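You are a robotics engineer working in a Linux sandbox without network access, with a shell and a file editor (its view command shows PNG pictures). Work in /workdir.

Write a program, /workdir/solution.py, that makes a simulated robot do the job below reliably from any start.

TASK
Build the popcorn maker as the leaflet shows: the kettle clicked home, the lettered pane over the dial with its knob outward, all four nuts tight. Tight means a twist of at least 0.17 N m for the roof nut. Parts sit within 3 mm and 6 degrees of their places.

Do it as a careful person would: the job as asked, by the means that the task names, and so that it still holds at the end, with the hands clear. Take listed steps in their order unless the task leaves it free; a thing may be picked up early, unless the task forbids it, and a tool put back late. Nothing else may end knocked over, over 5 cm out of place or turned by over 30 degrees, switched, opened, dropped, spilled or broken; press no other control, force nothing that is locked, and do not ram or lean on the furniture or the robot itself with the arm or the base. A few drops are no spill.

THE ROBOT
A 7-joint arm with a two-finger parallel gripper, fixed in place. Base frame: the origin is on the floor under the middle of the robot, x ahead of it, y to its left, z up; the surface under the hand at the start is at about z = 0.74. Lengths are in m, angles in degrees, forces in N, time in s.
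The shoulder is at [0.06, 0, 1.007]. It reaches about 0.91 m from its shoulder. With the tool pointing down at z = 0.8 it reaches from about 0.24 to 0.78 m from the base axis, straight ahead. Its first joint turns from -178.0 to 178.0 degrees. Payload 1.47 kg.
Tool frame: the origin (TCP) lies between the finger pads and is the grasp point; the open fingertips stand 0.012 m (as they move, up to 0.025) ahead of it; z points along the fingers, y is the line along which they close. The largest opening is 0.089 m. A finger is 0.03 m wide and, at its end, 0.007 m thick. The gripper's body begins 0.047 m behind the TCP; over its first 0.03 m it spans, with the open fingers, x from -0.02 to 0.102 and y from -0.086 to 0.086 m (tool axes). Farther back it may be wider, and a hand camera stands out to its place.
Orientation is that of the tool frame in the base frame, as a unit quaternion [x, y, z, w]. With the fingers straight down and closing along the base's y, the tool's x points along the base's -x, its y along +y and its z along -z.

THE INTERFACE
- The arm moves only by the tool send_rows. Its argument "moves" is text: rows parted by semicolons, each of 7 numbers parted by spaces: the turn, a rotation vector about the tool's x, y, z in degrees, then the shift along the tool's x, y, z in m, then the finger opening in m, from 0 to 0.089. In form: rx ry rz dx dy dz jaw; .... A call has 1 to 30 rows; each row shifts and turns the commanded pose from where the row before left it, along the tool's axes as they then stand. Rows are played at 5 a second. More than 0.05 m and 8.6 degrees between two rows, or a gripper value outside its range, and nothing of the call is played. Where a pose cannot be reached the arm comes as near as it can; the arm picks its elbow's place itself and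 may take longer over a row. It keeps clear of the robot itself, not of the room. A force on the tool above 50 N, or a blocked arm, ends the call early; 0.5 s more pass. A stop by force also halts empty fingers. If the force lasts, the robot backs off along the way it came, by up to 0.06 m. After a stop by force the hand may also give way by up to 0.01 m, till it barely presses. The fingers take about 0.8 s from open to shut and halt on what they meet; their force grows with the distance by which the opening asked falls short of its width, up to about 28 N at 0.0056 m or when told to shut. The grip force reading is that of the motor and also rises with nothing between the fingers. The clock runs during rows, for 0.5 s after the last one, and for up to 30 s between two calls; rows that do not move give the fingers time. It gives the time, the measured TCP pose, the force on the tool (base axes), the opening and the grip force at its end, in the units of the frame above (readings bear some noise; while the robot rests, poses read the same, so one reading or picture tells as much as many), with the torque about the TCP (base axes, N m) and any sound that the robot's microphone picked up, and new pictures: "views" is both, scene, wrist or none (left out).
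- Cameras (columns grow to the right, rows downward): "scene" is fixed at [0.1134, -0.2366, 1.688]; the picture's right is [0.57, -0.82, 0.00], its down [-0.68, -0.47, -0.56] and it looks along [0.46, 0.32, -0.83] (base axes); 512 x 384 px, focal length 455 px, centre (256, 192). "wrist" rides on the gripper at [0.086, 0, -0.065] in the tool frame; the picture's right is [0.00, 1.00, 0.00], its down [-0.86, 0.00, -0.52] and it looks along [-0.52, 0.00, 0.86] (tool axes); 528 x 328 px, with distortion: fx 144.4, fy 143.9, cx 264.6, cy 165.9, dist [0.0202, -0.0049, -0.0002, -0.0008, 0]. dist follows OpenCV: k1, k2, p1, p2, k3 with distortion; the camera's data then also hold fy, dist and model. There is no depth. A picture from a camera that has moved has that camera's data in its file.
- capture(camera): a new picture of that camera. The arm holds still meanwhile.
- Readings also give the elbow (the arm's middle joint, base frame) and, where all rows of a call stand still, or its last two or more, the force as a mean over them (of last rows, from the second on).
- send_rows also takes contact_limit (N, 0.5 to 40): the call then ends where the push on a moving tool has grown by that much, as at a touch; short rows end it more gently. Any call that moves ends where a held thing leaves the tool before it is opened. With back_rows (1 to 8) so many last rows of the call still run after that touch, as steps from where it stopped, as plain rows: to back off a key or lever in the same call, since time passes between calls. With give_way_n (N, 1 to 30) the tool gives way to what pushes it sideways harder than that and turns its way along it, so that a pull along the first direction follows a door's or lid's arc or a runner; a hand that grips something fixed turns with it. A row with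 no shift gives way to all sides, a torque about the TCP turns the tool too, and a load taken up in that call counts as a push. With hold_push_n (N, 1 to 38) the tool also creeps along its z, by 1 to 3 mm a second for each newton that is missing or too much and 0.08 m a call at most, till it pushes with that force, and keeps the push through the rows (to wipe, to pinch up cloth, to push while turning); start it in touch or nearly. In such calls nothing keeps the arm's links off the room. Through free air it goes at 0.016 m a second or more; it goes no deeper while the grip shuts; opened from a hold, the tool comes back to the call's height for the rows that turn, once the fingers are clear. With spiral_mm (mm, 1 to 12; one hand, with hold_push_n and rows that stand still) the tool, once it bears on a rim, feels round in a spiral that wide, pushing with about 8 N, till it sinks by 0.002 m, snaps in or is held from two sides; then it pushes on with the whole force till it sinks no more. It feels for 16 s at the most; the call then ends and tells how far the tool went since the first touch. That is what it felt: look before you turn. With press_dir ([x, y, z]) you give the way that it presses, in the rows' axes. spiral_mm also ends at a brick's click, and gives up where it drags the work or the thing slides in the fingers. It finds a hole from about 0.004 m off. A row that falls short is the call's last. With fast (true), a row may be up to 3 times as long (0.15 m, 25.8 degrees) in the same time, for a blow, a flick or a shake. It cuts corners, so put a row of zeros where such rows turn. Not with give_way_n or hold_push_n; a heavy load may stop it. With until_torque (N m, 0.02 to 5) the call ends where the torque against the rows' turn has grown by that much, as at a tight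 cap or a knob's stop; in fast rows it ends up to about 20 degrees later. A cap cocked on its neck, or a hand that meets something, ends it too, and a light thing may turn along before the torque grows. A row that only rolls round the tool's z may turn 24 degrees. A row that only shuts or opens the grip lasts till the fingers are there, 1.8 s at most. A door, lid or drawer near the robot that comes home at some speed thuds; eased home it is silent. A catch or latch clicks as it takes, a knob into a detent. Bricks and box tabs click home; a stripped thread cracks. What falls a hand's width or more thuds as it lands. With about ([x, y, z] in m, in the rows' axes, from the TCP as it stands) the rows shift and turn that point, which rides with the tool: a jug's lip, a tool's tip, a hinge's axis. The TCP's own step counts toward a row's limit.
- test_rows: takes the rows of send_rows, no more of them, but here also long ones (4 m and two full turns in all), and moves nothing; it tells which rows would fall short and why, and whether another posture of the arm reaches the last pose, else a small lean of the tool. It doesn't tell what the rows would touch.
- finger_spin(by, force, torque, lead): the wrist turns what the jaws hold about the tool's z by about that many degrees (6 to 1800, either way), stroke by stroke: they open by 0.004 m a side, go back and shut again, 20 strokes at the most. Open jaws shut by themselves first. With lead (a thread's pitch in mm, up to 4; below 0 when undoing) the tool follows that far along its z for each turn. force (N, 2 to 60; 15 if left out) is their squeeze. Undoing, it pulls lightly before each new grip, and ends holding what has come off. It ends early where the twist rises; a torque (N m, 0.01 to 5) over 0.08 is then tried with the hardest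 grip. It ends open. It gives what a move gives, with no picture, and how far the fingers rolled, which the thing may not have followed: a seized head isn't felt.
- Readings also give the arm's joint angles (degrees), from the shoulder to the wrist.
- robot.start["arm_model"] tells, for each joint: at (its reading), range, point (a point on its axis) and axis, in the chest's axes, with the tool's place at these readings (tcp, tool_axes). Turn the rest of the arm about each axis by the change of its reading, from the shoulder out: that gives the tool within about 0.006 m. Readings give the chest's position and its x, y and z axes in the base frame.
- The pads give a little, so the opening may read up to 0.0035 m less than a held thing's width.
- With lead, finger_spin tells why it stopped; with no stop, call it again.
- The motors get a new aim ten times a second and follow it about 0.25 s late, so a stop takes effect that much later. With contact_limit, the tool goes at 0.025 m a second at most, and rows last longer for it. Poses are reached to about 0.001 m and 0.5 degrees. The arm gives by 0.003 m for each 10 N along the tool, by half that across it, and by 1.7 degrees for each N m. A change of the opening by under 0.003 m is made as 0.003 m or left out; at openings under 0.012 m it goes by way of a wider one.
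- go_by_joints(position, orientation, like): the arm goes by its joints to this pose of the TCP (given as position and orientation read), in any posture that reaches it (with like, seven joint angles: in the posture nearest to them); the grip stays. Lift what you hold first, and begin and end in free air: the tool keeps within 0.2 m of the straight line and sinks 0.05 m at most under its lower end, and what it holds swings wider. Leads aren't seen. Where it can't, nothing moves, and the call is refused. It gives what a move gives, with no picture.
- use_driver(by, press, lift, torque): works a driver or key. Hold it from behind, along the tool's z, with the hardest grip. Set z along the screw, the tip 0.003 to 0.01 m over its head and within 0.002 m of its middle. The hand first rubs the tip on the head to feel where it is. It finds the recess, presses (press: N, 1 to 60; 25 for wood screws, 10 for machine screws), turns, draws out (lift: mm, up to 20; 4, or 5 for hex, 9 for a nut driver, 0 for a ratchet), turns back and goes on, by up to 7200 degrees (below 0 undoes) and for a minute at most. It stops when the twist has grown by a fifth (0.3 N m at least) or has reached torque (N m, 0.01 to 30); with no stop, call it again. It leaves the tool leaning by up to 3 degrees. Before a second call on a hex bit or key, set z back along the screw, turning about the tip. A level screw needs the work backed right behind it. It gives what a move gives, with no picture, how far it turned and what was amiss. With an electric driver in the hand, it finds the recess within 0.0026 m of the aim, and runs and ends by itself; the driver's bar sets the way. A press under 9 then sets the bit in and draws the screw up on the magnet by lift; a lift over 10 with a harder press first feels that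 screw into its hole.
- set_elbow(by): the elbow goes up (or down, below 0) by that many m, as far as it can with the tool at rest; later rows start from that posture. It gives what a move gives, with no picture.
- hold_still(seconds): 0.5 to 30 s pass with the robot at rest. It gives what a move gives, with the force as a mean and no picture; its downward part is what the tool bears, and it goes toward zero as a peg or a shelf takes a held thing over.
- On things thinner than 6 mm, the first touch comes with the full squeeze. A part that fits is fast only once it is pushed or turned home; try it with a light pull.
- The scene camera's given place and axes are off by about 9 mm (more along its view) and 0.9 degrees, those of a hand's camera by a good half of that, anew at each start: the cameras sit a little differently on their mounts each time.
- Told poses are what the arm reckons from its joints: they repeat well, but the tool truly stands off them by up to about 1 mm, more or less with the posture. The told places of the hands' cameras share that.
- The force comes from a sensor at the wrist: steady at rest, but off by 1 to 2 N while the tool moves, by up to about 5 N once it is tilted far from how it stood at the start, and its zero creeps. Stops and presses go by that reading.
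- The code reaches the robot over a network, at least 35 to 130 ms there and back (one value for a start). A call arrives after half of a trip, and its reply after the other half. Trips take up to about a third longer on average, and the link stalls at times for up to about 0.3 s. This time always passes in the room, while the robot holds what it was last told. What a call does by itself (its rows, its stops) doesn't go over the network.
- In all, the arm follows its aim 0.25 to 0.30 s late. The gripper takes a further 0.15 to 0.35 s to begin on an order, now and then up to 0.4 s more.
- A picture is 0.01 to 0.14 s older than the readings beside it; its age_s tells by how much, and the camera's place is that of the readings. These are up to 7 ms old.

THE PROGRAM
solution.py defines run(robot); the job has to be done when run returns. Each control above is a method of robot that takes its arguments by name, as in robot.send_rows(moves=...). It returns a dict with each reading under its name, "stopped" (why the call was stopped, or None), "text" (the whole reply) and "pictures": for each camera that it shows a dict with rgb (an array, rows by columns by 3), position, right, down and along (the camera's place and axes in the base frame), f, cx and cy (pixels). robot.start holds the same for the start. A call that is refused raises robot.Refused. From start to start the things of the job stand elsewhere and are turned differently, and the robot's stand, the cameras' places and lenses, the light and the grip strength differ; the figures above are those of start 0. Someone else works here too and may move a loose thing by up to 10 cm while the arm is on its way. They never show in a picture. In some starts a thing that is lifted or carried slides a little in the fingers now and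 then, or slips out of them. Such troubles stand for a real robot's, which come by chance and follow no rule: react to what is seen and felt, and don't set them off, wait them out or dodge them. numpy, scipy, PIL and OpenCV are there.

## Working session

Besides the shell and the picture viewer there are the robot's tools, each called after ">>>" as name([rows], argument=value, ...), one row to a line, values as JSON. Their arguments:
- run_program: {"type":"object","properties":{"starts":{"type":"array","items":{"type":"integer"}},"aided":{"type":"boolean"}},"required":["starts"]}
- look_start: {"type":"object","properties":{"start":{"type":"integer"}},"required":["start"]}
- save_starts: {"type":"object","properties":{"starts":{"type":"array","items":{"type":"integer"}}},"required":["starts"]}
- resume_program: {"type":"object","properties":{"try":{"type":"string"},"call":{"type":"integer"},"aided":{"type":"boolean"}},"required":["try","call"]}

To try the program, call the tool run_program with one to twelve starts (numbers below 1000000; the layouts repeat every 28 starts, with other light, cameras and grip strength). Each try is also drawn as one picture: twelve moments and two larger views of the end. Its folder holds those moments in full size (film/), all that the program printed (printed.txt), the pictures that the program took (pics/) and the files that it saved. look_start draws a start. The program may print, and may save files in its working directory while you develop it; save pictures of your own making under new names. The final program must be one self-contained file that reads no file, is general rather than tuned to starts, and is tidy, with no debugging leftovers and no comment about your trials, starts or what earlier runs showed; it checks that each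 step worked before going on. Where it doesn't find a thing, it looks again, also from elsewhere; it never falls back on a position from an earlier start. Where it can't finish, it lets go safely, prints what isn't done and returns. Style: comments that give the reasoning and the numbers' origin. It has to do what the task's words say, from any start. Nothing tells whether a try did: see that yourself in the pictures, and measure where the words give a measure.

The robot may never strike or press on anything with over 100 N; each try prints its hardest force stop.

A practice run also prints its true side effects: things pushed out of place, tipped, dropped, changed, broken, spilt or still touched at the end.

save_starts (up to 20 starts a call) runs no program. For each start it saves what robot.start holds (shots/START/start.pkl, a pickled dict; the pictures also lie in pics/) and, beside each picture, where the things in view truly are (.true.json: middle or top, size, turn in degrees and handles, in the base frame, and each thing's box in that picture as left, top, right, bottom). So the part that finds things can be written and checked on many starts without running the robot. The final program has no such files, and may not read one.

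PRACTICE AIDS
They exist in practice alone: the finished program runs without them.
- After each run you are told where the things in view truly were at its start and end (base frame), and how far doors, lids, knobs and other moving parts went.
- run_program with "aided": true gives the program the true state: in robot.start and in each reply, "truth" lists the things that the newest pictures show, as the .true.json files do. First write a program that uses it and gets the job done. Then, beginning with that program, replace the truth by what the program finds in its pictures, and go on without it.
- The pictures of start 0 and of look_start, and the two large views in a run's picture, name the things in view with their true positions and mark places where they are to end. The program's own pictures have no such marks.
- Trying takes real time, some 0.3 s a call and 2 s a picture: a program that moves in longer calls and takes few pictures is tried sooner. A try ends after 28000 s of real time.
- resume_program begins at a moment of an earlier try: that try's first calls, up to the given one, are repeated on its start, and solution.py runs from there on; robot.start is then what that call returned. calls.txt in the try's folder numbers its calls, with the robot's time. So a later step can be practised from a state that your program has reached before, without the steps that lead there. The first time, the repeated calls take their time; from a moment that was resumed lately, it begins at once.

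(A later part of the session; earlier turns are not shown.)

```bash
cd /workdir && cat tmp/m1.py tmp/m2.py; cat dev/stage2.py
```

```text
import sys; sys.path.insert(0,'/workdir/dev')
from data import *
import sol,pickle,glob,time,types
L=[]; sol.log=lambda *a:L.append(a)
def mock(run,k):
    d=pickle.load(open(glob.glob(f'/workdir/runs/{run}/ck_{k:02d}_*')[0],'rb'))
    s=Job.__new__(Job); s.held=None; s.misses=[]; s.floor=Floor.__new__(Floor); s.floor.pose=Pose(*d['floor']); s.pegs=s.floor.pose(PEGS); s.leaflet=d['leaflet'][d['leaflet'][:,0]>.7]
    s.parts=[Part(sol._SORTS[n],Pose(*p)) for n,p,_,_ in d['parts']]
    for part,(_,_,b,r) in zip(s.parts,d['parts']):
        part.built=b
        if r is not None: part.rack=s.parts[r]
    s.base=s.parts[0]
    class Done(Exception): pass
    def mk(n):
        def f(*a): raise Done(n)
        f.__name__=n; return f
    for n in('pick','scoop','prise','drag'): setattr(s,n,mk(n))
    s.Done=Done; return s
def trial(s,name,pane,pose):
    pane.pose=pose; pane.rack=None; t0=time.time(); L.clear()
    try: r=(s.retrieve(pane) if pane.sort in PANES else s.shift(pane,s.base.pose)) or s.draw_out(pane)
    except s.Done as e: r=str(e)
    print(name,r,f'{time.time()-t0:.1f}s',[l[1:] for l in L if l[0] in('retrieve','draw_out')])
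def centred(c,R): return Pose(c,R)@Pose(-PANE.middle)
if __name__=='__main__':
  for k in (8,10):
    s=mock(sys.argv[1],k); B=s.base.pose.p; loose=[p for p in s.parts if p.sort is PANE and not p.built]; pane=max(loose,key=lambda p:p.pose.p[0]); rack=pane.rack
    print(s.base.pose,[ (p.sort.name[:3],p.pose.p[:2]) for p in s.parts if not p.built and p.sort in(NUT,*PANES)])
    y=B[1]-.082
    trial(s,'flat square',pane,centred((B[0]+.01,y-.075,MAT+.0015),turn(90*X)))
    trial(s,'flat 30',pane,centred((B[0]+.02,y-.086,MAT+.0015),turn(30*Z)@turn(90*X)))
    trial(s,'lean 27',pane,centred((B[0]+.03,y-.048,MAT+.028),turn(-63*X)))
    trial(s,'lean 27 side',pane,centred((B[0]+.03,y-.048,MAT+.028),turn(-63*X)@turn(90*Y)))
    trial(s,'lean 60',pane,centred((B[0],y-.025,MAT+.052),turn(-30*X)))
    trial(s,'on racks',pane,centred((rack.pose.p[0]+(-.0 if k==8 else .065),rack.pose.p[1]+.03,MAT+.0175),turn(90*Z)@turn(90*X)))
    trial(s,'parked turned',pane,rack.pose@COCKED@SPINS[1])
    trial(s,'overhang',pane,centred((s.floor.pose.p[0]-.11,y-.02-.1,MAT+.0015),turn(90*X)))
    trial(s,'table',pane,centred((s.floor.pose.p[0]-.23,y-.1,TABLE+.0015),turn(20*Z)@turn(90*X)))
exec(open('/workdir/tmp/m1.py').read().split("if __name__")[0])
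s=mock('032_start225',10); B=s.base.pose.p; pane=[p for p in s.parts if p.sort is PANE and not p.built][0]; y=B[1]-.082
def why(tool,gap,others):
    hand=tool(hand_points(gap)); return f'tilt {tool.tilt:.0f} reach {reachable(tool)} {np.round(wrist_state(tool),2)} room {clearance(tool,gap,others)*1e3:.1f} floor {(hand[:,2]-s.floor.height(hand,.002)).min()*1e3:.1f}'
for pose,i in((centred((B[0]+.01,y-.075,MAT+.0015),turn(90*X)),None),(centred((s.floor.pose.p[0]-.23,y-.1,TABLE+.0015),turn(90*Z)@turn(90*X)),0)):
  pane.pose=pose; others=s.obstacles(but=pane)
  b=min(s.berths(pane),key=lambda b:np.linalg.norm(b(PANE.middle)-pane.middle())); print(b.p,b.R[:,2],swept(b,52,others))
  for g in EDGE_GRIPS[:6:3]:
    for t in s.prise_path(b,g)[::2]: print('  ',t,why(t,.03,others))
pane.pose=centred((s.floor.pose.p[0]-.11,y-.12,MAT+.0015),turn(-90*Z)@turn(90*X)); print(pane.pose.R[:,2]);others=s.obstacles(but=pane)
for g in EDGE_GRIPS[:6:3]:
  for c,gap,path,pitch in s.scoops(pane.pose,g):
    if c>4 and pitch>40: print(pitch,gap,why(path[1],gap,others))


def run(robot):
    try:
        job = Job(robot); job.attempt(job.survey); arm = job.arm
        rng = np.random.default_rng(int(abs(robot.start['position'][0]) * 1e5))
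        seats = {PANE: list(STEPS[5][1]), HATCH: list(STEPS[6][1])}
        for k in range(3):
            sort = HATCH if k == 2 and rng.random() < 0.5 else PANE
            try:
                seat = job.fetch(sort, seats[sort][k % len(seats[sort]):])
                part = job.held
                target = within_reach(job.base.pose @ seat @ job.hold.inverse() + (sort.stroke + sort.slide) * Z)
                up, down = [arm.aim] + job.climb(arm.aim), job.climb(target)[::-1] + [target]
                across = [within_reach(job.kept_in(job.above_all(t))) for t in between(up[-1], down[0], 0.045)]
                poses = []
                for t in up[1:] + across[:-1] + down: poses += between(poses[-1] if poses else arm.aim, t, 0.045)
                n = int(rng.uniform(0, min(len(poses) - 2, 15)))
                rows = []
                for i, pose in enumerate(poses[:30]):
                    m = arm.aim.inverse() @ pose; arm.aim = pose
                    rows.append(" ".join(f"{v:.5f}" for v in (*rotvec(m.R), *m.p, 0 if i < n else 0.012)))
                arm._read(robot.send_rows(moves="; ".join(rows))); arm._resync(); arm.jaw = 0.012
                log('DROP', sort.name, n, len(poses), poses[n], arm.stopped, arm.reply.get('heard'))
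                job.held = None; arm.loaded = False; job.parts.remove(part); job.withdraw()
                r = robot.capture(camera="scene"); _DEV['pic'] += 1
                log('TRUTH', [t for t in r.get('truth', []) if 'pane' in t['name']])
            except Failed as e:
                log('STAGE', e); job.let_go()
        job.start_afresh(); job.overview()
    except Exception: log(_tb.format_exc()); print(_tb.format_exc()[-200:])
```

```bash
cd /workdir && cat dev/p6_hand.py
```

```text
# ---------------------------------------------------------------------------- handling

def clearance(tool, gap, points):
    """The distance from the hand to the nearest of some points."""
    local = tool.inverse()(points)
    local = local[(np.abs(local - (0.02, 0, -0.12)) < (0.11, 0.12, 0.18)).all(1)]
    if len(local) == 0:
        return 0.03
    boxes = hand_boxes(gap)
    outside = np.maximum(boxes[:, None, 0] - local, local - boxes[:, None, 1]).clip(0)
    return np.sqrt((outside ** 2).sum(2).min())


@functools.lru_cache
def hand_points(gap):
    return np.vstack([corners(box) for box in hand_boxes(gap)])


def outskirts(tool):
    """Points as far out to the sides as the open hand and the wrist's joints reach."""
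    return np.vstack([tool(hand_points(OPEN)), tool(-0.247 * Z) + np.outer((-0.09, 0.09), Y)])


def within_reach(tool):
    """The pose, drawn in toward the robot or pushed out from it as far as the arm needs."""
    outward = level(heading_of(tool.p - SHOULDER))
    while wrist_state(tool)[0] < 0.012 and np.hypot(*tool.p[:2]) > 0.4:
        tool = tool + -0.004 * outward
    return tool


def viewpoint(camera, heading, lean):
    axes = hand_axes(heading, lean)
    return within_reach(Pose(camera - axes @ CAMERA.p, axes))


def rise(tool):
    """The way out from a grip: as near to straight up as the fingers' faces allow."""
    return unit(Z - tool.R[2, 1] * tool.R[:, 1])


class Hand:
    """Moves among the parts, picks them up, carries them and sets them down."""

    def __init__(self, robot):
        self.arm = Arm(robot)
        self.mount = np.zeros(6)  # the camera's shift and turn from where it is said to be
        self.floor = None
        self.pegs = self.leaflet = np.zeros((0, 3))  # points on them
        self.parts = []
        self.lost = True          # whether a survey is due
        self.misses = []          # tool poses at which a grip went wrong
        self.held = None          # the part in the fingers,
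        self.hold = None          # its pose in the tool frame,
        self.grip = None          # the way it was taken,
        self.sighted = None       # and where the camera sees it, which is off by a little

    def snap(self):
        _DEV['call'] += 1; _DEV['pic'] += 1  #dev
        reply = self.arm.robot.capture(camera="wrist")
        view = View(reply["pictures"]["wrist"], self.arm.tool.p, self.arm.gap, self.mount)
        #<dev
        view.number = _DEV['pic']; view.truth = reply.get('truth')
        with open('pics.txt', 'a') as f: f.write(_json.dumps({'n': _DEV['pic'], 'tcp': self.arm.tool.p.tolist(), 'gap': self.arm.gap, 'mount': self.mount.tolist(), 'held': self.held and self.held.sort.name, 'hold': self.held and [self.hold.p.tolist(), self.hold.R.tolist()], 'truth': view.truth, 'tag': _DEV.get('tag')}) + '\n')
        #>dev
        return view

    def obstacles(self, but=None):
        parts = [part for part in self.parts if part not in (but, self.held)]
        return np.vstack([self.pegs, self.leaflet] + [part.points() for part in parts]
                         + [part.pose(part.sort.fringe) for part in parts if part.built])

    def above_all(self, tool):
        """The pose raised until the hand and its load clear everything that stands."""
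        bottom = tool(hand_points(self.arm.jaw))[:, 2].min()
        if self.held:
            sort = self.held.sort
            bottom = min(bottom, (tool @ self.hold)(sort.body)[:, 2].min() - sort.slide + 0.01)
        roofed = any(part.sort is ROOF and part.built for part in self.parts)
        skyline = MAT + DECK + ROD_TOP + (0.030 if roofed else 0)
        return tool + max(0, skyline + 0.015 - bottom) * Z

    def kept_in(self, tool):
        return tool + self.floor.leeway(outskirts(tool)) if self.floor else tool

    def climb(self, tool):
        heights = spread(tool.p[2], self.above_all(tool).p[2], 0.04)
        return [within_reach(tool.at_height(z)) for z in heights[1:]]

    def travel(self, target, rest=0):
        """Goes up, across and down to a pose."""
        up, down = [self.arm.aim] + self.climb(self.arm.aim), self.climb(target)[::-1] + [target]
        # A turn of the hand can swing its load lower than it hangs at either end.
        across = [within_reach(self.kept_in(self.above_all(tool)))
                  for tool in between(up[-1], down[0], 0.045)]
        self.arm.go(*up[1:], *across[:-1], *down, rest=rest)

    def withdraw(self):
        """Rises over everything."""
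        self.arm.go(self.arm.aim, *self.climb(self.arm.aim))
        # The elbow drifts aside over many moves, and would take the wrist to its stops.
        if abs(self.arm.reply["joint angles"][2]) > 45:
            log('  elbow', self.arm.reply['joint angles'])  #dev
            self.start_afresh()

    def start_afresh(self):
        """Unwinds the arm. Going by joints may sink the tool by 0.05 m, so it rises first."""
        safe = self.above_all(self.arm.aim + -0.05 * Z) + 0.05 * Z
        if safe.p[2] > self.arm.aim.p[2] + 0.001:
            self.arm.play(between(self.arm.aim, self.above_all(self.arm.aim), 0.04))
            self.arm.play(between(self.arm.aim, within_reach(safe), 0.04))
        self.arm.untwist(Pose((0.46, 0.2, max(1.04, safe.p[2])), hand_axes(0, 10)))

    def look(self, camera, heading=0.0, lean=0.0):
        """A picture with the camera at a place, or as much higher as it takes to be clear."""
        tool, obstacles = self.kept_in(viewpoint(camera, heading, lean)), self.obstacles()
        while clearance(tool, OPEN, obstacles) < 0.015 and tool.p[2] < 1.1:
            tool = within_reach(tool + 0.01 * Z)
        self.travel(tool, rest=1)
        return self.snap()

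    def look_at(self, points, camera):
        """A picture from a place, with the hand turned so that it shows the points well."""
        def cost(choice):
            tool = self.kept_in(viewpoint(camera, *choice))
            lens = tool @ CAMERA
            x, y, z = lens.inverse()(points).T
            # The part of the picture that is sharp and lies above the fingers.
            inside = (np.abs(x) < 1.3 * z) & (-0.9 * z < y) & (y < 0.12 * z)
            return (10 * (not reachable(tool)) - 5 * inside.mean() + choice[1] / 60
                    + 30 * flat_distance(lens.p, camera) + np.abs(x / z).mean() / 2
                    + abs(wrap(choice[0] - self.arm.aim.yaw)) / 360)

        azimuth = heading_of(camera - SHOULDER)
        choices = itertools.product(azimuth + np.arange(-120, 121, 30), (0, 15, 30))
        return self.look(camera, *min(choices, key=cost))

    def drawback(self, tool, gap, points, stroke):
        """A cost for working at a tool pose and up to `stroke` above it; infinite if we cannot."""
        top = tool + stroke * Z
        if tool.tilt < 120 or not (reachable(tool) and reachable(top)):
            return np.inf
        if self.floor.leeway(outskirts(tool)).any():
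            return np.inf
        hand = tool(hand_points(gap))
        room = clearance(tool, gap, points)
        if room < 0.001 or (hand[:, 2] - self.floor.height(hand, 0.002)).min() < 0.0004:
            return np.inf
        spare, bend, roll = wrist_state(top)
        return ((max(0, 0.012 - room) / 0.005) ** 2 + (max(0, 0.04 - spare) / 0.02) ** 2
                + (roll / 110) ** 4 + max(0, 30 - bend) / 15 + (180 - tool.tilt) / 24)

    def path_cost(self, tools, gap, points):
        """The worst drawback along some poses, given a clear way down to them and up again."""
        worst = 0
        for tool in tools:
            worst = max(worst, self.drawback(tool, gap, points, 0.03))
            if worst == np.inf:
                return worst
        shafts = [tool + z * Z for tool in (tools[0], tools[-1]) for z in (0.03, 0.06, 0.1)]
        return worst if all(clearance(tool, gap, points) > 0.003 for tool in shafts) else np.inf

    def mishandled(self, tool):
        """How often a grip at about this pose has gone wrong."""
        return sum(np.linalg.norm(miss.p - tool.p) < 0.015
                   and np.linalg.norm(rotvec(miss.R @ tool.R.T)) < 40 for miss in self.misses)

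    def plan(self, part, goals, grips, stroke):
        """The best grip and goal: reachable and clear both where the part is and where it goes."""
        others, known = self.obstacles(but=part), {}
        best, choice = np.inf, None
        for grip in grips:
            tool = part.pose @ grip.tool
            first = self.drawback(tool, min(OPEN, grip.width + 0.016), others, 0.05)
            # Pads that close on a slope would push the part away along the table.
            first += (tool.R[2, 1] / 0.15) ** 2 if abs(tool.R[2, 1]) < 0.35 else np.inf
            first += 4 * self.mishandled(tool)
            for goal in goals if first < best else []:
                there = goal @ grip.tool
                key = np.round(np.append(there.p * 1000, there.R * 100)).astype(int).tobytes()
                if key not in known:
                    known[key] = self.drawback(there, grip.width + 0.004, others, stroke + 0.02)
                if first + known[key] < best:
                    best, choice = first + known[key], (grip, goal)
        log('plan', part.sort.name, part.pose, round(best, 2), choice and (part.pose @ choice[0].tool, choice[1] @ choice[0].tool))  #dev
        return choice

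    def close_on(self, part, grip):
        """From just above a grip, goes down and shuts the fingers."""
        arm, tool = self.arm, part.pose @ grip.tool
        arm.go(tool + 0.04 * rise(tool))
        if not arm.push(tool, step=0.005, contact_limit=4):
            raise Failed(f"the fingers met something on their way to the {part.sort.name}")
        arm.settle(tool, 0.0005, tries=3)
        arm.grip(0)
        # The pads give, so the opening reads a little under the width.
        least = max(0.001, grip.width - 0.004 if grip.exact else grip.width / 2)
        if not least < arm.gap < grip.width + 0.002:
            raise Failed(f"the fingers missed the {part.sort.name}")
        hold = arm.tool.inverse() @ part.pose
        # The fingers have drawn the part to the middle between them, and square to their faces.
        closing = hold.R @ grip.tool.R[:, 1]
        if grip.exact and (part.sort.yaws is ROUND or part.sort is ROOF):
            closing = unit(Y - hold.R[1, 2] * hold.R[:, 2])
        axes = turn(np.degrees(np.cross(closing, Y))) @ hold.R
        self.hold = Pose(hold(grip.spot) * (1, 0, 1) - axes @ grip.spot, axes)
        self.held, self.grip, arm.loaded = part, grip, True
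        _DEV['tag'] = 'gripped ' + part.sort.name  #dev
        self.sighted = None
        if grip.exact and part.sort not in PANES:  # the camera sees a pane only edge on
            self.sighted, _ = self.fit_held(self.snap(), self.hold)

    def approach(self, part, grip):
        """Goes to just above a grip, and looks whether the part is still there."""
        self.arm.jaw = min(OPEN, grip.width + 0.016)
        tool = part.pose @ grip.tool
        self.travel(tool + 0.045 * rise(tool), rest=1)
        if part.sort not in PANES:  # from there a pane shows only its edge
            _DEV['tag'] = 'pregrasp ' + part.sort.name  #dev
            view = self.snap()
            pose, _ = fit_pose([view], part.sort.outline, part.pose, (0.001, 0.001, 0, 0, 0, 1))
            seen = resemblance([view], part.sort, pose)
            log('  pregrasp', part.sort.name, round(seen, 2), np.round((pose.p - part.pose.p) * 1e3, 1)); dbg('pre', view, placed(part.sort.outline(pose.inverse()(view.camera.p)), pose))  #dev
            if seen < 0.25:
                self.lost = True
                raise Failed(f"the {part.sort.name} is no longer where it was")
            part.pose = pose

    def pick(self, part, grip):
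        self.misses.append(part.pose @ grip.tool)
        self.approach(part, grip)
        self.close_on(part, grip)
        self.misses.pop()
        self.arm.go(self.arm.aim + 0.03 * Z, step=0.007)

    def fit_held(self, view, hold):
        """The held part's pose in the tool frame; it can only slide or swing between the pads."""
        sort, pads = self.held.sort, view.tool @ Pose(self.grip.pads)
        pose, _ = fit_pose([view], sort.outline, view.tool @ hold,
                           (0.001, 0.0003, 0.002, 0.3, 2, 0.5), about=pads)
        return view.tool.inverse() @ pose, resemblance([view], sort, pose)

    def watch_held(self):
        """Takes a picture, and follows the held part if it has slid in the fingers."""
        view, sort = self.snap(), self.held.sort
        #<dev
        tr = ''
        if view.truth:
            c = (view.tool @ self.hold)(sort.middle); t = min(view.truth, key=lambda t: np.linalg.norm(c - t['centre']))
            tr = f"TRUE {np.round((t['centre'] - c) * 1e3, 1)} tilt {t['tilt']} vs {(view.tool @ self.hold).tilt:.0f}"
        if sort in PANES: log('  held', sort.name, tr)
        #>dev
        if self.sighted is None:
            return view
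        pads = Pose(self.grip.pads)
        drops = np.outer(np.arange(-0.004, 0.021, 0.001), -Z)
        guesses = []
        for swing in range(-20, 21, 2):
            pose = view.tool @ moved(self.sighted, np.array([0, 0, 0, 0, swing, 0]), pads)
            scores = likeness([view], sort.outline, pose, drops)
            guesses.append((scores.max(), view.tool.inverse() @ (pose + drops[scores.argmax()])))
        seen, score = self.fit_held(view, max(guesses, key=lambda guess: guess[0])[1])
        still = resemblance([view], sort, view.tool @ self.sighted)
        change = seen @ self.sighted.inverse()
        slid = score > still + 0.12
        #<dev
        log('  held', sort.name, 'like', round(still, 2), round(score, 2), 'SLID' if slid else '', 'd', np.round(view.tool.R @ ((change @ self.hold)(sort.middle) - self.hold(sort.middle)) * 1e3, 1), round(rotvec(change.R)[1], 1), tr)
        dbg('held', view, placed(sort.outline((view.tool @ seen).inverse()(view.camera.p)), view.tool @ seen))
        #>dev
        if slid:
            self.hold, self.sighted = change @ self.hold, seen
        for piece in sort.pieces:
            view.hide((view.tool @ self.hold)(piece))
        return view

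    def above(self, goal):
        """How far the held part still stands above its goal."""
        return (self.arm.tool @ self.hold).p[2] - goal.p[2]

    def feel(self, force, spiral=None):
        """Presses straight down, if need be feeling round for a hole."""
        options = {"spiral_mm": spiral} if spiral else {}
        self.arm.play([self.arm.aim] * 3, hold_push_n=force,
                      press_dir=(-self.arm.aim.R[2]).tolist(), **options)
        if not self.arm.stopped:
            # The robot's aim now lies deeper than the tool, by what the arm gives.
            self.arm.aim = self.arm.aim + -force / 1500 * Z

    def release(self):
        arm = self.arm
        self.held.pose = arm.tool @ self.hold
        self.held, arm.loaded = None, False
        arm.grip(self.grip.width + 0.006)
        arm.go(arm.aim + 0.03 * rise(arm.aim), step=0.01)

    def set_down(self, goal):
        """Carries the held part to a goal, and lowers it there until it touches."""
        self.travel(goal @ self.hold.inverse() + 0.025 * Z, rest=1)
        self.watch_held()
        self.arm.go(goal @ self.hold.inverse() + 0.015 * Z)
        self.arm.push(self.arm.aim + -0.025 * Z, step=0.003, contact_limit=3)

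    def touch(self, point, aside):
        """Shuts the fingers and feels how far something stands above a point; None if nothing.

        The hand stands `aside`, in its own axes.
        """
        arm = self.arm
        axes = hand_axes(arm.aim.yaw)
        tool = Pose(point + axes @ aside + tip_length(0) * Z, axes)
        arm.go(arm.aim + max(0, tool.p[2] + 0.02 - arm.aim.p[2]) * Z)
        arm.grip(0)
        arm.go(tool.at_height(arm.aim.p[2]), rest=1)
        if arm.push(tool + -0.005 * Z, step=0.003, contact_limit=2):
            return None
        log('  touch', round((arm.tool.p[2] - tool.p[2]) * 1e3, 1))  #dev
        return arm.tool.p[2] - tool.p[2]
```

```bash
cd /workdir && cat dev/p8_job.py
```

```text
# ---------------------------------------------------------------------------- the job

RODS = [quarter((ROD, ROD, 0)) for quarter in QUARTERS]

# The leaflet's steps, each with its seats in the base's frame, whose x axis points to the
# dial. The heights are those at which the parts rest when they are home.
STEPS = [(CATCHER, [Pose()]),
         (KETTLE, [Pose(0.028 * Z)]),
         (STIRRER, [Pose(0.040 * Z)]),
         (LID, [Pose(0.070 * Z)]),
         (POST, [Pose(rod - 0.004 * Z) for rod in RODS]),
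         (PANE, [upright(ROD * level(side), side - 90) for side in (90, 180, 270)]),
         (HATCH, [upright(ROD * X, -90)]),
         (ROOF, [Pose(POST_TOP * Z)]),
         (NUT, [Pose(rod + 0.125 * Z) for rod in RODS])]


class Job(Mover):
    """Builds the parts in, one after another."""

    def site(self, parts=()):
        """Where to build: so near that the hand can stand upright over every rod."""
        def spare(pose):
            axes = hand_axes(heading_of(pose.p))
            return min(wrist_state(Pose(pose(rod + 0.17 * Z), axes))[0] for rod in RODS)

        base = self.base
        inward = -level(heading_of(base.pose.p - SHOULDER))
        front, way = max(base.points(), key=lambda point: point @ inward), 0.0
        # The base stays on the mat, well within 0.05 m of where it stood, and short of `parts`.
        while (spare(base.pose + way * inward) < 0.05 and way + self.drawn < 0.039
               and self.floor.beyond(front + way * inward) < -0.008
               and not any(self.in_the_way(part, base.pose + way * inward) for part in parts)):
            way += 0.004
        log('draw', way, spare(base.pose), spare(base.pose + way * inward))  #dev
        return base.pose + (way if way > 0.01 else 0) * inward

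    def in_the_way(self, part, site):
        now, then = (beside(pose, part.points()).min() for pose in (self.base.pose, site))
        return then < min(0.012, now - 0.001)

    def prepare(self):
        """Clears the site, and slides the base there by its pedestal."""
        arm, base, site = self.arm, self.base, self.site()
        for part in self.parts[1:]:
            # Nuts come last, when the maker stands tall. Beside it the hand then needs 0.07 m,
            # and more for a nut that lies, which only a close look tells.
            gap = beside(site, part.middle())
            if not (self.in_the_way(part, site) or part.sort in SMALL and gap < 0.105):
                continue
            if not self.inspect(part):
                self.lost = True
                raise Failed(f"the {part.sort.name} is no longer where it was")
            if self.in_the_way(part, site) or part.sort is NUT and (gap < 0.07 or part.pose.tilt > 4):
                self.shift(part, site)
        goal = self.site(self.parts[1:])
        way = goal.p - base.pose.p
        if not way.any():
            return
        choice = self.plan(base, [goal], BASE.grips, 0.02)
        if choice is None:
            raise Failed("the hand cannot get at the base")
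        self.approach(base, choice[0])
        self.close_on(base, choice[0])
        self.drawn += np.linalg.norm(way)
        # Aiming a little higher takes weight off its feet, so that it slides and does not tip.
        arm.push(arm.aim + 0.005 * Z)
        arm.push(arm.aim + way, step=0.005)
        arm.push(arm.aim + -0.005 * Z)
        self.release()
        base.pose = goal
        self.measure_base(self.close_looks(base))

    def fetch(self, sort, vacant):
        """Picks up a part so that it can go into a vacant seat. Gives its pose in that seat."""
        seats = [seat @ upright((0, 0, 0), yaw) for seat in vacant for yaw in sort.yaws]
        passed = []  # parts that the hand cannot get at, perhaps until a neighbour is gone
        for _ in range(8):
            part = self.seek(sort, passed)
            goals = [self.base.pose @ each for each in seats]
            # How a tipped part sits in the fingers is too uncertain for fitting it.
            steady = sort in PANES or part.pose.tilt < 4
            choice = steady and self.plan(part, goals, sort.grips, sort.stroke)
            if choice:
                self.pick(part, choice[0])
                return seats[goals.index(choice[1])]
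            if self.retrieve(part) if sort in PANES else self.shift(part, self.base.pose):
                continue
            if self.draw_out(part):
                continue
            if len(passed) + 1 < len(vacant):
                passed.append(part)
            elif sort is not POST and self.wanted(POST):
                self.rake(part)
            else:
                break
        raise Failed(f"the {sort.name} cannot be taken so that it fits")

    def line_up(self, seat):
        """Holds the part over the mouth of its seat, by a fresh look at both."""
        sort = self.held.sort
        hover = (sort.stroke + sort.slide) * Z
        self.travel(within_reach(self.base.pose @ seat @ self.hold.inverse() + hover), rest=1)
        _DEV['tag'] = 'hover ' + sort.name  #dev
        view = self.watch_held()
        if sort is not ROOF:  # the roof hides the deck
            self.measure_base([view], 0.0005)
        tool = self.base.pose @ seat @ self.hold.inverse()
        if self.drawback(tool, self.grip.width + 0.004, self.obstacles(), sort.stroke) == np.inf:
            raise Failed(f"the {sort.name} has slid too far in the fingers")
        self.arm.go(within_reach(tool + hover))

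    def enter(self, goal):
        """Brings the held part from above into the mouth of its seat, or onto its rim."""
        arm, stroke = self.arm, self.held.sort.stroke
        tool = goal @ self.hold.inverse() + stroke * Z
        if arm.push(tool + 0.004 * Z, step=0.004, contact_limit=3):
            arm.settle(tool + 0.004 * Z, point=self.hold.p, tries=4)
            return arm.push(arm.aim + -0.009 * Z, step=0.0015, contact_limit=2)
        return False

    def gauge(self, goal):
        """Feels how a pane has slid and turned in the fingers, by touching it on two rods."""
        arm, edge, clear = self.arm, [], self.held.sort.slide * Z
        for end in (-1, 1):
            tool = goal @ Pose((0.018 * end, 0, ROD_TOP)) @ self.hold.inverse()
            arm.go(within_reach(tool + clear))
            if all(arm.push(tool + z * Z, step=0.0015, contact_limit=2) for z in (0.015, -0.010)):
                raise Failed(f"the {self.held.sort.name} misses the rods")
            edge.append((arm.tool @ self.hold).inverse()(goal((ROD * end, 0, ROD_TOP))))
            arm.go(arm.aim + 0.005 * Z, within_reach(tool + clear))
        (x, _, z), rise_of_middle = edge[1] - edge[0], np.mean(edge, 0)[2]
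        swing = np.array([0, 0, 0, 0, -np.degrees(np.arctan(z / x)), 0])
        log('  gauge', round(rise_of_middle * 1e3, 1), round(swing[4], 2))  #dev
        self.hold = moved(self.hold @ Pose(rise_of_middle * Z), swing,
                          Pose(self.grip.pads, self.hold.R))

    def wiggle(self):
        """Presses lightly and turns the part to and fro, for its corners to find their way."""
        tool, axis = self.arm.aim, Pose((self.arm.aim @ self.hold).p)
        poses = [moved(tool, np.array([0, 0, 0, 0, 0, yaw]), axis)
                 for yaw in (1, 2, 3, 2, 1, 0, -1, -2, -3, -2, -1, 0)]
        self.arm.play(poses, hold_push_n=3, press_dir=(-tool.R[2]).tolist())

    def lower(self, goal):
        """Pushes the held part down, gently, feeling round if it sticks. True if it seems home."""
        arm, sort = self.arm, self.held.sort
        # A long part that stops a little short may only have slid, and cannot fall from there.
        slack = sort.slide if sort.stroke > 0.1 else 0.0025
        remedies = [lambda: self.feel(3, spiral=3), self.wiggle, lambda: self.feel(3, spiral=5)]
        for _ in range(12):
            left = self.above(goal)
            log('  above', round(left * 1e3, 1), 'side', np.round(((arm.tool @ self.hold).p - goal.p)[:2] * 1e3, 1))  #dev
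            arm.push(arm.aim + -(left + 0.003) * Z, step=0.004 if left > 0.02 else 0.002,
                     contact_limit=5)
            stuck = self.above(goal) > left - 0.002
            if stuck and self.above(goal) > slack:
                self.watch_held()
            if self.above(goal) < (slack if stuck else 0.0025):
                log('  home', round(self.above(goal) * 1e3, 1), 'side', np.round(((arm.tool @ self.hold).p - goal.p)[:2] * 1e3, 1))  #dev
                return True
            if stuck:
                if sort in PANES or not remedies:
                    break
                remedies.pop(0)()
        return False

    def insert(self, goal):
        """Takes the held part from above its seat down into it. True if it seems home."""
        sort = self.held.sort
        if sort in PANES:
            self.gauge(goal)
            self.arm.go(goal @ self.hold.inverse() + (ROD_TOP + 0.005) * Z)
            self.arm.push(self.arm.aim + -0.010 * Z, contact_limit=2)
            return self.enter_slot(goal, POST_TOP) and self.lower(goal)
        entered = self.enter(goal)
        if sort is NUT:
            return self.screw_down(goal)
        if not entered and self.above(goal) > max(0.0025, sort.stroke - 0.006):
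            self.feel(3, spiral=3)
        return self.lower(goal)

    def lift_out(self, goal):
        rest = self.held.sort.stroke + 0.015 - self.above(goal)
        if rest > 0 and not self.arm.push(self.arm.aim + rest * Z, step=0.004, contact_limit=10):
            raise Failed(f"the {self.held.sort.name} is stuck")

    def excess(self, part):
        """How far a part stands above where it is thought to be, felt with the shut fingers."""
        # On the pin in the kettle, on the catcher's wall, and else on top. One fingertip does
        # it, so that nothing wedges between the two; at a post their edge passes by the rod.
        spots = {KETTLE: 0.036 * Z, CATCHER: self.grip.spot + 0.008 * Z}
        felt = self.touch(part.pose(spots.get(part.sort, part.sort.height * Z)),
                          0.021 * X if part.sort is POST else 0.0035 * Y)
        if felt is None:
            self.lost = True
            raise Failed(f"the {part.sort.name} is not in its place")
        return felt

    def click(self):
        """Presses the kettle, which the shut fingers touch, until it is heard to snap home."""
        for force in (24, 32):  # its catch takes about 20 N
            if "snap" not in self.arm.sounds:
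                self.feel(force)
        return "snap" in self.arm.sounds

    def screw_down(self, goal):
        """Spins the held nut, which rests on its rod, until it is tight."""
        arm = self.arm
        log('  nut rests', round(self.above(goal) * 1e3, 1))  #dev
        self.feel(3, spiral=3)  # else it may fall off the rod when the fingers first open
        log('  nut rests', round(self.above(goal) * 1e3, 1))  #dev
        # On its thread a nut rests 0.006 m above its seat, and on the rod's end 0.008 m.
        if not 0.002 < self.above(goal) < (0.009 if "two sides" in str(arm.stopped) else 0.0072):
            return False
        arm.loaded = False  # the fingers let go between strokes
        # It takes about six turns, and a call ends after two and a half. The pitch is 1 mm.
        # The twist asked is half as much again as the 0.17 N m needed.
        for _ in range(5):
            arm.call("finger_spin", by=1440, lead=1.0, torque=0.25, force=15)
            if arm.stopped:
                break
        if "on nothing" in str(arm.stopped):
            self.lost = True
            raise Failed("a nut fell off its rod")
        if "torque asked" not in str(arm.stopped):
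            self.unscrew()
        return True

    def unscrew(self):
        """Takes off a nut that has not taken the thread, or has seized on its way."""
        arm = self.arm
        for _ in range(4):
            arm.loaded = False
            arm.call("finger_spin", by=-1440, lead=-1.0, torque=0.5, force=15)
            # The call ends with the fingers open, unless they hold what has come off.
            arm.loaded = 0.001 < arm.gap < self.grip.width + 0.002
            if arm.loaded:
                break
        raise Failed("a nut does not screw down")

    def build_in(self, sort, vacant):
        """Puts one part into one of the vacant seats, and strikes that off the list."""
        seat = self.fetch(sort, vacant)
        part, arm, inside = self.held, self.arm, False
        for _ in range(3):
            if not inside:
                self.line_up(seat)
            goal = self.base.pose @ seat
            arm.sounds.clear()
            if not (self.lower(goal) if inside else self.insert(goal)):
                self.lift_out(goal)
                inside = False
                continue
            self.release()
            part.pose = goal + (part.pose(self.grip.spot) - goal(self.grip.spot)) * (1, 1, 0)
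            excess = self.excess(part)
            home = excess < 0.004 and self.click() if sort is KETTLE else excess < 0.002
            arm.go(arm.aim + 0.02 * Z, step=0.01)
            if home:
                if sort is not KETTLE:  # which was felt before its click
                    arm.correct_heights(-np.clip(excess, -0.002, 0.002) / 2)
                part.pose, part.built = goal, True
                vacant.remove(min(vacant, key=lambda each: flat_distance(each.p, seat.p)))
                return
            part.pose = part.pose + excess * Z
            arm.grip(self.grip.width + 0.006)
            self.close_on(part, self.grip)
            inside = sort.stroke > 0.1
            if sort is NUT:
                self.unscrew()
            elif inside:
                self.wiggle()
            else:
                self.lift_out(goal)
        raise Failed(f"the {sort.name} does not go home")

    def let_go(self):
        """Frees the hand and takes it up clear."""
        arm = self.arm
        if self.held and self.held is not self.base and arm.loaded and arm.gap > 0.001:
            try:
                self.put_away()
            except Failed:
                # Whatever is below, it is better set on that than dropped.
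                arm.loaded, self.lost = False, True
                arm.push(arm.aim.at_height(TABLE + 0.03), step=0.005, contact_limit=3)
        if self.held and self.held.sort in PANES:  # it lies somewhere below
            self.held.pose = upright(arm.tool.p * (1, 1, 0) + MAT * Z)
            self.held.rack, self.held.certainty = None, 0.0
        self.held, arm.loaded = None, False
        arm.grip(min(OPEN, arm.gap + 0.008))
        arm.push(arm.aim + 0.03 * Z, step=0.005, contact_limit=10)
        self.withdraw()

    def attempt(self, step, *arguments):
        """Tries a step a few times, looking afresh after each mishap."""
        for again in range(5):
            try:
                if again:
                    self.let_go()
                if self.lost or again > 1:
                    self.survey()
                step(*arguments)
                return True
            except (Failed, self.arm.robot.Refused) as mishap:
                print(f"Mishap: {mishap}.")
                log('MISHAP', mishap)  #dev
        return False


def run(robot):
    job = Job(robot)
    left = [(sort, list(seats)) for sort, seats in STEPS]
    left = job.restore(left)  #dev
    if job.attempt(job.prepare):
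        job.checkpoint(left)  #dev
        while left and job.attempt(job.build_in, *left[0]):
            left = [(sort, vacant) for sort, vacant in left if vacant]
            job.checkpoint(left)  #dev
    try:
        job.let_go()
    except (Failed, robot.Refused) as mishap:
        print(f"The hand may not be clear: {mishap}.")
    if left:
        print("Not built in: " + ", ".join(f"{len(seats)} {sort.name}" for sort, seats in left) + ".")
    else:
        print("The popcorn maker is built.")
#<dev
import pickle as _pk, glob as _gl, traceback as _tb
_SORTS = {s.name: s for s in (BASE, CATCHER, KETTLE, STIRRER, LID, POST, RACK, PANE, HATCH, ROOF, NUT)}
def _checkpoint(s, left):
    k = 17 - sum(len(v) for _, v in left); log('=== done', k, left and left[0][0].name); P = lambda p: (p.p, p.R)
    _pk.dump(dict(k=k, left=[(q.name, [P(x) for x in v]) for q, v in left], t=s.arm.reply['time'], tcp=s.arm.tool.p, mount=s.mount, aim=P(s.arm.aim), jaw=s.arm.jaw, call=_DEV['call'], floor=P(s.floor.pose), leaflet=s.leaflet, sag=s.arm.sag, surveys=s.surveys,
        parts=[(p.sort.name, P(p.pose), p.built, s.parts.index(p.rack) if p.rack in s.parts else None) for p in s.parts]), open(f"ck_{k:02d}_c{_DEV['call']}.pkl", 'wb'))
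def _restore(s, left):
    if s.arm.reply['time'] < 1: return left
    for f in sorted(_gl.glob('/workdir/runs/*/ck_*.pkl'))[::-1]:
        d = _pk.load(open(f, 'rb'))
        if 'floor' in d and abs(d['t'] - s.arm.reply['time']) < 0.3 and np.allclose(d['tcp'], s.arm.tool.p + d.get('sag', 0) * Z, atol=3e-4):
            s.arm.correct_heights(d.get('sag', 0))
            s.mount, s.arm.aim, s.arm.jaw, _DEV['call'], s.leaflet, s.surveys, s.drawn = d['mount'], Pose(*d['aim']), d['jaw'], d['call'], d['leaflet'], d['surveys'], 1
            s.lost = False; s.floor = Floor.__new__(Floor); s.floor.pose = Pose(*d['floor']); s.pegs = s.floor.pose(PEGS); s.leaflet = s.leaflet[s.leaflet[:, 0] > 0.7]
            s.parts = [Part(_SORTS[n], Pose(*p)) for n, p, _, _ in d['parts']]
            for part, (_, _, built, rack) in zip(s.parts, d['parts']):
                part.built = built
                if rack is not None: part.rack = s.parts[rack]
            s.base = s.parts[0]; return [(_SORTS[n], [Pose(*x) for x in v]) for n, v in d['left']]
    raise Exception('no checkpoint')
Job.checkpoint, Job.restore, _run = _checkpoint, _restore, run
def run(robot):
    try: _run(robot)
    except Exception: log(_tb.format_exc()); print(_tb.format_exc()[-200:])
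#>dev
```

```bash
cd /workdir && cat dev/p7_look.py
```

```text
# ---------------------------------------------------------------------------- looking

KIT = {ROOF: 1, CATCHER: 1, POST: 4, RACK: 4, KETTLE: 1, LID: 1, NUT: 4, STIRRER: 1, PANE: 3,
       HATCH: 1}


def nearest_views(views, place, count=4):
    point = place + MAT * Z
    shown = [view for view in views if view.shows(view.project([point]))[0]]
    return sorted(shown or views, key=lambda view: flat_distance(view.camera.p, point))[:count]


class Bench(Hand):
    """Knows where everything is, and looks again when it is not."""

    def __init__(self, robot):
        super().__init__(robot)
        self.base = None
        self.surveys = 0
        self.drawn = 0.0  # how far the base has been slid

    def overview(self):
        """Eight pictures that cover the table; each time from somewhat different places."""
        self.arm.jaw, offset = OPEN, 0.06 * ((self.surveys + 1) % 3 - 1)
        self.surveys += 1
        _DEV['tag'] = 'survey'  #dev
        across = np.array([0.44, 0.20, -0.04, -0.28]) + offset
        return ([self.look(np.array([0.50, y, 1.09]), 0, 8) for y in across]
                + [self.look(np.array([0.69, y, 1.09]), 0, 25) for y in across[::-1]])

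    def calibrate(self, views):
        """Fits the base and the camera's mount together to pictures with the hand turned."""
        base, mount = self.base.pose, self.mount
        _DEV['tag'] = 'calibrate'  #dev
        azimuth = heading_of(base.p - SHOULDER)
        close = [self.look(base.p + out * level(azimuth + way) + 0.24 * Z, azimuth + way, lean)
                 for way, lean, out in ((100, 0, 0.11), (50, 28, 0), (0, 0, 0.08), (-50, 28, 0),
                                        (-100, 0, 0.11))]
        # First only the deck's rim, which cannot be mistaken; then its sockets too.
        for edges, reaches in ((base_outline(Z)[:64], (12, 10, 8, 6, 4)),
                               (base_outline(Z), (2, 1.5, 1.2))):
            def model(x, fresh):
                seen = placed(edges, moved(base, x[:6], Pose(base.p)))
                return [(view.mount_at(mount + x[6:]), seen) for view in close]

            x, quality = fit_edges(model, (0.01, 0.01, 0.004, 0, 0, 3, 0.01, 0.01, 0.01, 1, 1, 1),
                                   reaches)
            base, mount = moved(base, x[:6], Pose(base.p)), mount + x[6:]
        log('cal', base, mount, quality)  #dev
        if quality < 0.6:
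            raise Failed("the pictures of the base do not agree")
        self.base.pose, self.mount = base, mount
        for view in views + close:
            view.mount_at(mount).mask_hand()
        return close

    def move_base(self, pose):
        change = pose @ self.base.pose.inverse()
        for part in self.parts:
            if part.built:
                part.pose = change @ part.pose

    def find_base(self, views):
        survey = Survey(views)
        floor = self.floor or Floor(survey)
        place = survey.candidates(BASE, 1)[0]
        score, base = recognise(nearest_views(views, place), [BASE], place, floor)
        if score < 0.15:  # before its calibration the camera may be off by some pixels
            raise Failed("the base was not found")
        return base.pose

    def front_view(self, base):
        """A picture of the base's near face, which the others show only at a glancing angle."""
        toward_robot = level(heading_of(SHOULDER - base.p))
        face = base.p + 0.08 * toward_robot - 0.025 * Z
        return self.look_at(face[None], face + 0.12 * toward_robot + 0.22 * Z)

    def regain_base(self, views):
        """Looks closely for the base where it stood, and failing that all over the table."""
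        stood = self.base.pose
        with contextlib.suppress(Failed):
            return self.measure_base(self.close_looks(self.base))
        try:
            pose = self.find_base(views)
            self.move_base(toward_dial(views + [self.front_view(pose)], pose))
            self.measure_base(self.close_looks(self.base))
        except Failed:
            self.move_base(stood)
            raise

    def survey(self):
        """Looks over the table and finds all that is not built in yet."""
        self.start_afresh()
        views = self.overview()
        if self.floor is None:
            self.base = Part(BASE, self.find_base(views))
            self.base.built, self.parts = True, [self.base]
            views += self.calibrate(views)
            views.append(self.front_view(self.base.pose))
            self.base.pose = toward_dial(views, self.base.pose)
            self.floor = Floor(Survey(views))
            self.pegs = self.floor.pose(PEGS)
            self.leaflet = leaflet_points(self.maps(views), self.floor)
        elif self.base_likeness(nearest_views(views, self.base.pose.p * (1, 1, 0))) < 0.4:
            self.regain_base(views)
        self.find_parts(views)
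        self.arm.correct_heights(MAT + DECK - self.base.pose.p[2])
        self.move_base(self.base.pose.at_height(MAT + DECK))
        self.lost = False

    def maps(self, views):
        """Maps that end 0.1 m beside the mat: farther out are other people's things."""
        reach = np.array([0.0, self.floor.HALF[1] + 0.1])
        middle = self.floor.pose.p[:2]
        return Survey(views, middle - reach - (0.38, 0), middle + reach + (0.28, 0))

    def wanted(self, *sorts):
        """How many parts of these sorts are not built in yet."""
        return (sum(KIT[sort] for sort in sorts)
                - sum(part.built and part.sort in sorts for part in self.parts))

    def find_parts(self, views):
        self.parts = [part for part in self.parts if part.built or part.astray()]
        survey = self.maps(views)
        roof = self.floor.roof = None if self.wanted(ROOF) else self.base.pose + 0.1255 * Z
        under_roof = [part for part in self.parts if roof and part.sort is not NUT]
        for sort in (ROOF, CATCHER, POST, RACK, KETTLE, LID, NUT):
            sorts = [sort]
            if sort is NUT:
                # Other brass would confuse the search for the small parts.
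                sorts = [small for small in SMALL if self.wanted(small)]
                for view, part in itertools.product(views, self.parts):
                    if part.sort is POST:
                        view.hide(part.pose(corners([(-0.012, -0.012, 0), (0.012, 0.012, 0.126)])))
                survey = self.maps(views)
            count, spare = self.wanted(*sorts), 6 if sort is POST else 3
            taken = [part for part in self.parts if not (part in under_roof or part.astray())]
            places = survey.candidates(sort, count + spare, taken, roof) if count else []
            found = [recognise(nearest_views(views, place), sorts, place, self.floor)
                     for place in places]
            for score, part in sorted(found, key=by_score):
                apart = [flat_distance(part.middle(), other.middle()) > 0.015 for other in taken]
                if count and score > 0.3 and all(apart):
                    log('found', part.sort.name, part.pose, round(score, 2))  #dev
                    part.certainty = score
                    self.parts.append(part)
                    taken.append(part)
                    count -= 1
        for rack in self.free_racks(0.004, 0.012) if self.wanted(*PANES) else []:
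            pane = pane_in(nearest_views(views, rack.pose.p * (1, 1, 0), 6), rack.pose)
            # A clear pane is easily missed from afar, so only a close look may empty a rack.
            pane = pane or Part(PANE, rack.pose)
            pane.rack = rack
            self.parts.append(pane)

    def free_racks(self, aside, height, but=None):
        """The racks with no pane so near to the slot's sides, up to a height."""
        panes = [part for part in self.parts if part.sort in PANES and part is not but]
        return [rack for rack in self.parts if rack.sort is RACK
                and not any((np.abs(rack.pose.inverse()(pane.points())) < (0.065, aside, height))
                            .all(1).any() for pane in panes)]

    def close_looks(self, part):
        """Pictures of a part from three sides."""
        self.arm.jaw = OPEN
        self.withdraw()
        points = part.points()
        scale = 0.8 if part.sort in SMALL else 1.0
        over = part.middle() * (1, 1, 0) + (points[:, 2].max() + 0.135 * scale) * Z
        azimuth = heading_of(over - SHOULDER)
        offsets = [0.07 * scale * level(azimuth + way) for way in (60, -60, 180)]
        if part.astray():
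            offsets = [0.11 * level(azimuth + way) for way in (36, 108, 180, -108, -36)]
        elif part.sort in PANES:  # only its band shows well, and only from in front or behind
            points = points[points[:, 2] > points[:, 2].max() - 0.03]
            back = azimuth + wrap(part.pose.yaw + 90 - azimuth, 180)
            offsets = [0.08 * level(back + way) for way in (0, -160, 160)]
        _DEV['tag'] = 'close ' + part.sort.name  #dev
        return [self.look_at(points, over + offset) for offset in offsets]

    def spot(self, pane, views, reach):
        """Finds a fallen pane in pictures, within reach of where it is thought to be."""
        hidden = [patch for part in self.parts if part is not pane
                  for patch in patches(part, BANDS[pane.sort][0])]
        low, high = ([*(pane.middle()[:2] + way * np.array(reach)), z]
                     for way, z in ((-1, TABLE), (1, MAT + DECK + ROD_TOP + 0.01)))
        score, seen = stray_pane(views, pane.sort, low, high,
                                 hidden + [self.leaflet] * bool(len(self.leaflet)))
        log('spot', pane.sort.name, seen and (seen.middle(), seen.pose), round(score, 2))  #dev
        for v in views[-5:] if seen else []: dbg('stray', v, placed(sheet_outline(BANDS[pane.sort][1], seen.pose.inverse()(v.camera.p)), seen.pose))  #dev
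        if score > 0.25:
            pane.pose = seen.pose
        return score

    def trace(self, pane):
        """Closes in on a fallen pane. False if it is nowhere about."""
        if not pane.certainty:
            # It may have struck the others; and their bands must not be taken for its own.
            for other in [part for part in self.parts if part.rack and not part.built]:
                if not self.inspect(other):
                    self.parts.remove(other)
        views = []
        for _ in range(3):
            thought = pane.middle()
            views = views[-5:] + self.close_looks(pane)
            score = self.spot(pane, views, (0.2, 0.2))
            if np.linalg.norm(pane.middle() - thought) < 0.04:
                break
        pane.certainty = float(score > 0.35)
        return score > 0.35

    def inspect(self, part):
        """Measures a loose part from near by. False if it is not where it was seen."""
        if part.astray():
            return self.trace(part)
        views = self.close_looks(part)
        if part.sort in PANES:
            part.rack.pose = recognise(views, [RACK], part.rack.pose.p, self.floor)[1].pose
            seen = pane_in(views, part.rack.pose)
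        else:
            sorts = list(filter(self.wanted, SMALL)) if part.sort in SMALL else [part.sort]
            score, seen = recognise(views, sorts, part.middle(), self.floor)
            log('inspect', seen.sort.name, seen.pose, round(score, 2), np.round((seen.middle() - part.middle()) * 1e3, 1))  #dev
            seen = seen if score > 0.4 else None
        if seen:
            part.sort, part.pose, part.certainty = seen.sort, seen.pose, 1.0
        for v in views: dbg(part.sort.name, v, placed(part.sort.outline(part.pose.inverse()(v.camera.p)), part.pose))  #dev
        return seen is not None

    def seek(self, sort, passed=()):
        """A loose part of a sort, other than those `passed` over, freshly measured."""
        kin = next((family for family in (SMALL, PANES) if sort in family), [sort])
        for attempt in range(2):
            if attempt:
                self.survey()
            loose = [part for part in self.parts
                     if part.sort in kin and not part.built and part not in passed]
            # First a fallen pane, which may be in the way; then the farthest part, while it has
            # the most seats to choose from; then look-alikes.
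            loose.sort(key=lambda part: -np.hypot(*part.pose.p[:2]) - part.astray()
                       if part.sort is sort else part.certainty)
            for part in loose:
                if part not in self.parts:
                    continue
                if not self.inspect(part):
                    self.parts.remove(part)
                    if PANE not in kin:
                        break  # it has been moved, and may now be in the way
                elif part.sort is sort:
                    return part
        if sort in PANES:  # it is in no rack, so it may lie anywhere
            views, pane = self.overview(), Part(sort, self.floor.pose)
            self.spot(pane, views, self.floor.HALF + (0.16, 0.1))
            self.parts.append(pane)
            if self.trace(pane):
                return pane
            self.parts.remove(pane)
        raise Failed(f"no {sort.name} was found")

    def base_edges(self):
        """The base's outline; once the roof is on, that hides the deck and takes its place."""
        if not self.wanted(ROOF):
            return lambda eye: placed(roof_outline(eye), Pose(POST_TOP * Z))
        return base_outline

    def base_likeness(self, views):
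        return likeness(views, self.base_edges(), self.base.pose)[0]

    def measure_base(self, views, sigma=0.003):
        pose, quality = fit_pose(views, self.base_edges(), self.base.pose,
                                 (sigma, sigma, 0, 0, 0, 600 * sigma))
        log('  base', pose, 'q', round(quality, 2), np.round((pose.p - self.base.pose.p) * 1e3, 1), round(wrap(pose.yaw - self.base.pose.yaw), 2))  #dev
        if quality < 0.25:
            self.lost = True
            raise Failed("the base is no longer where it was")
        self.move_base(pose)
```

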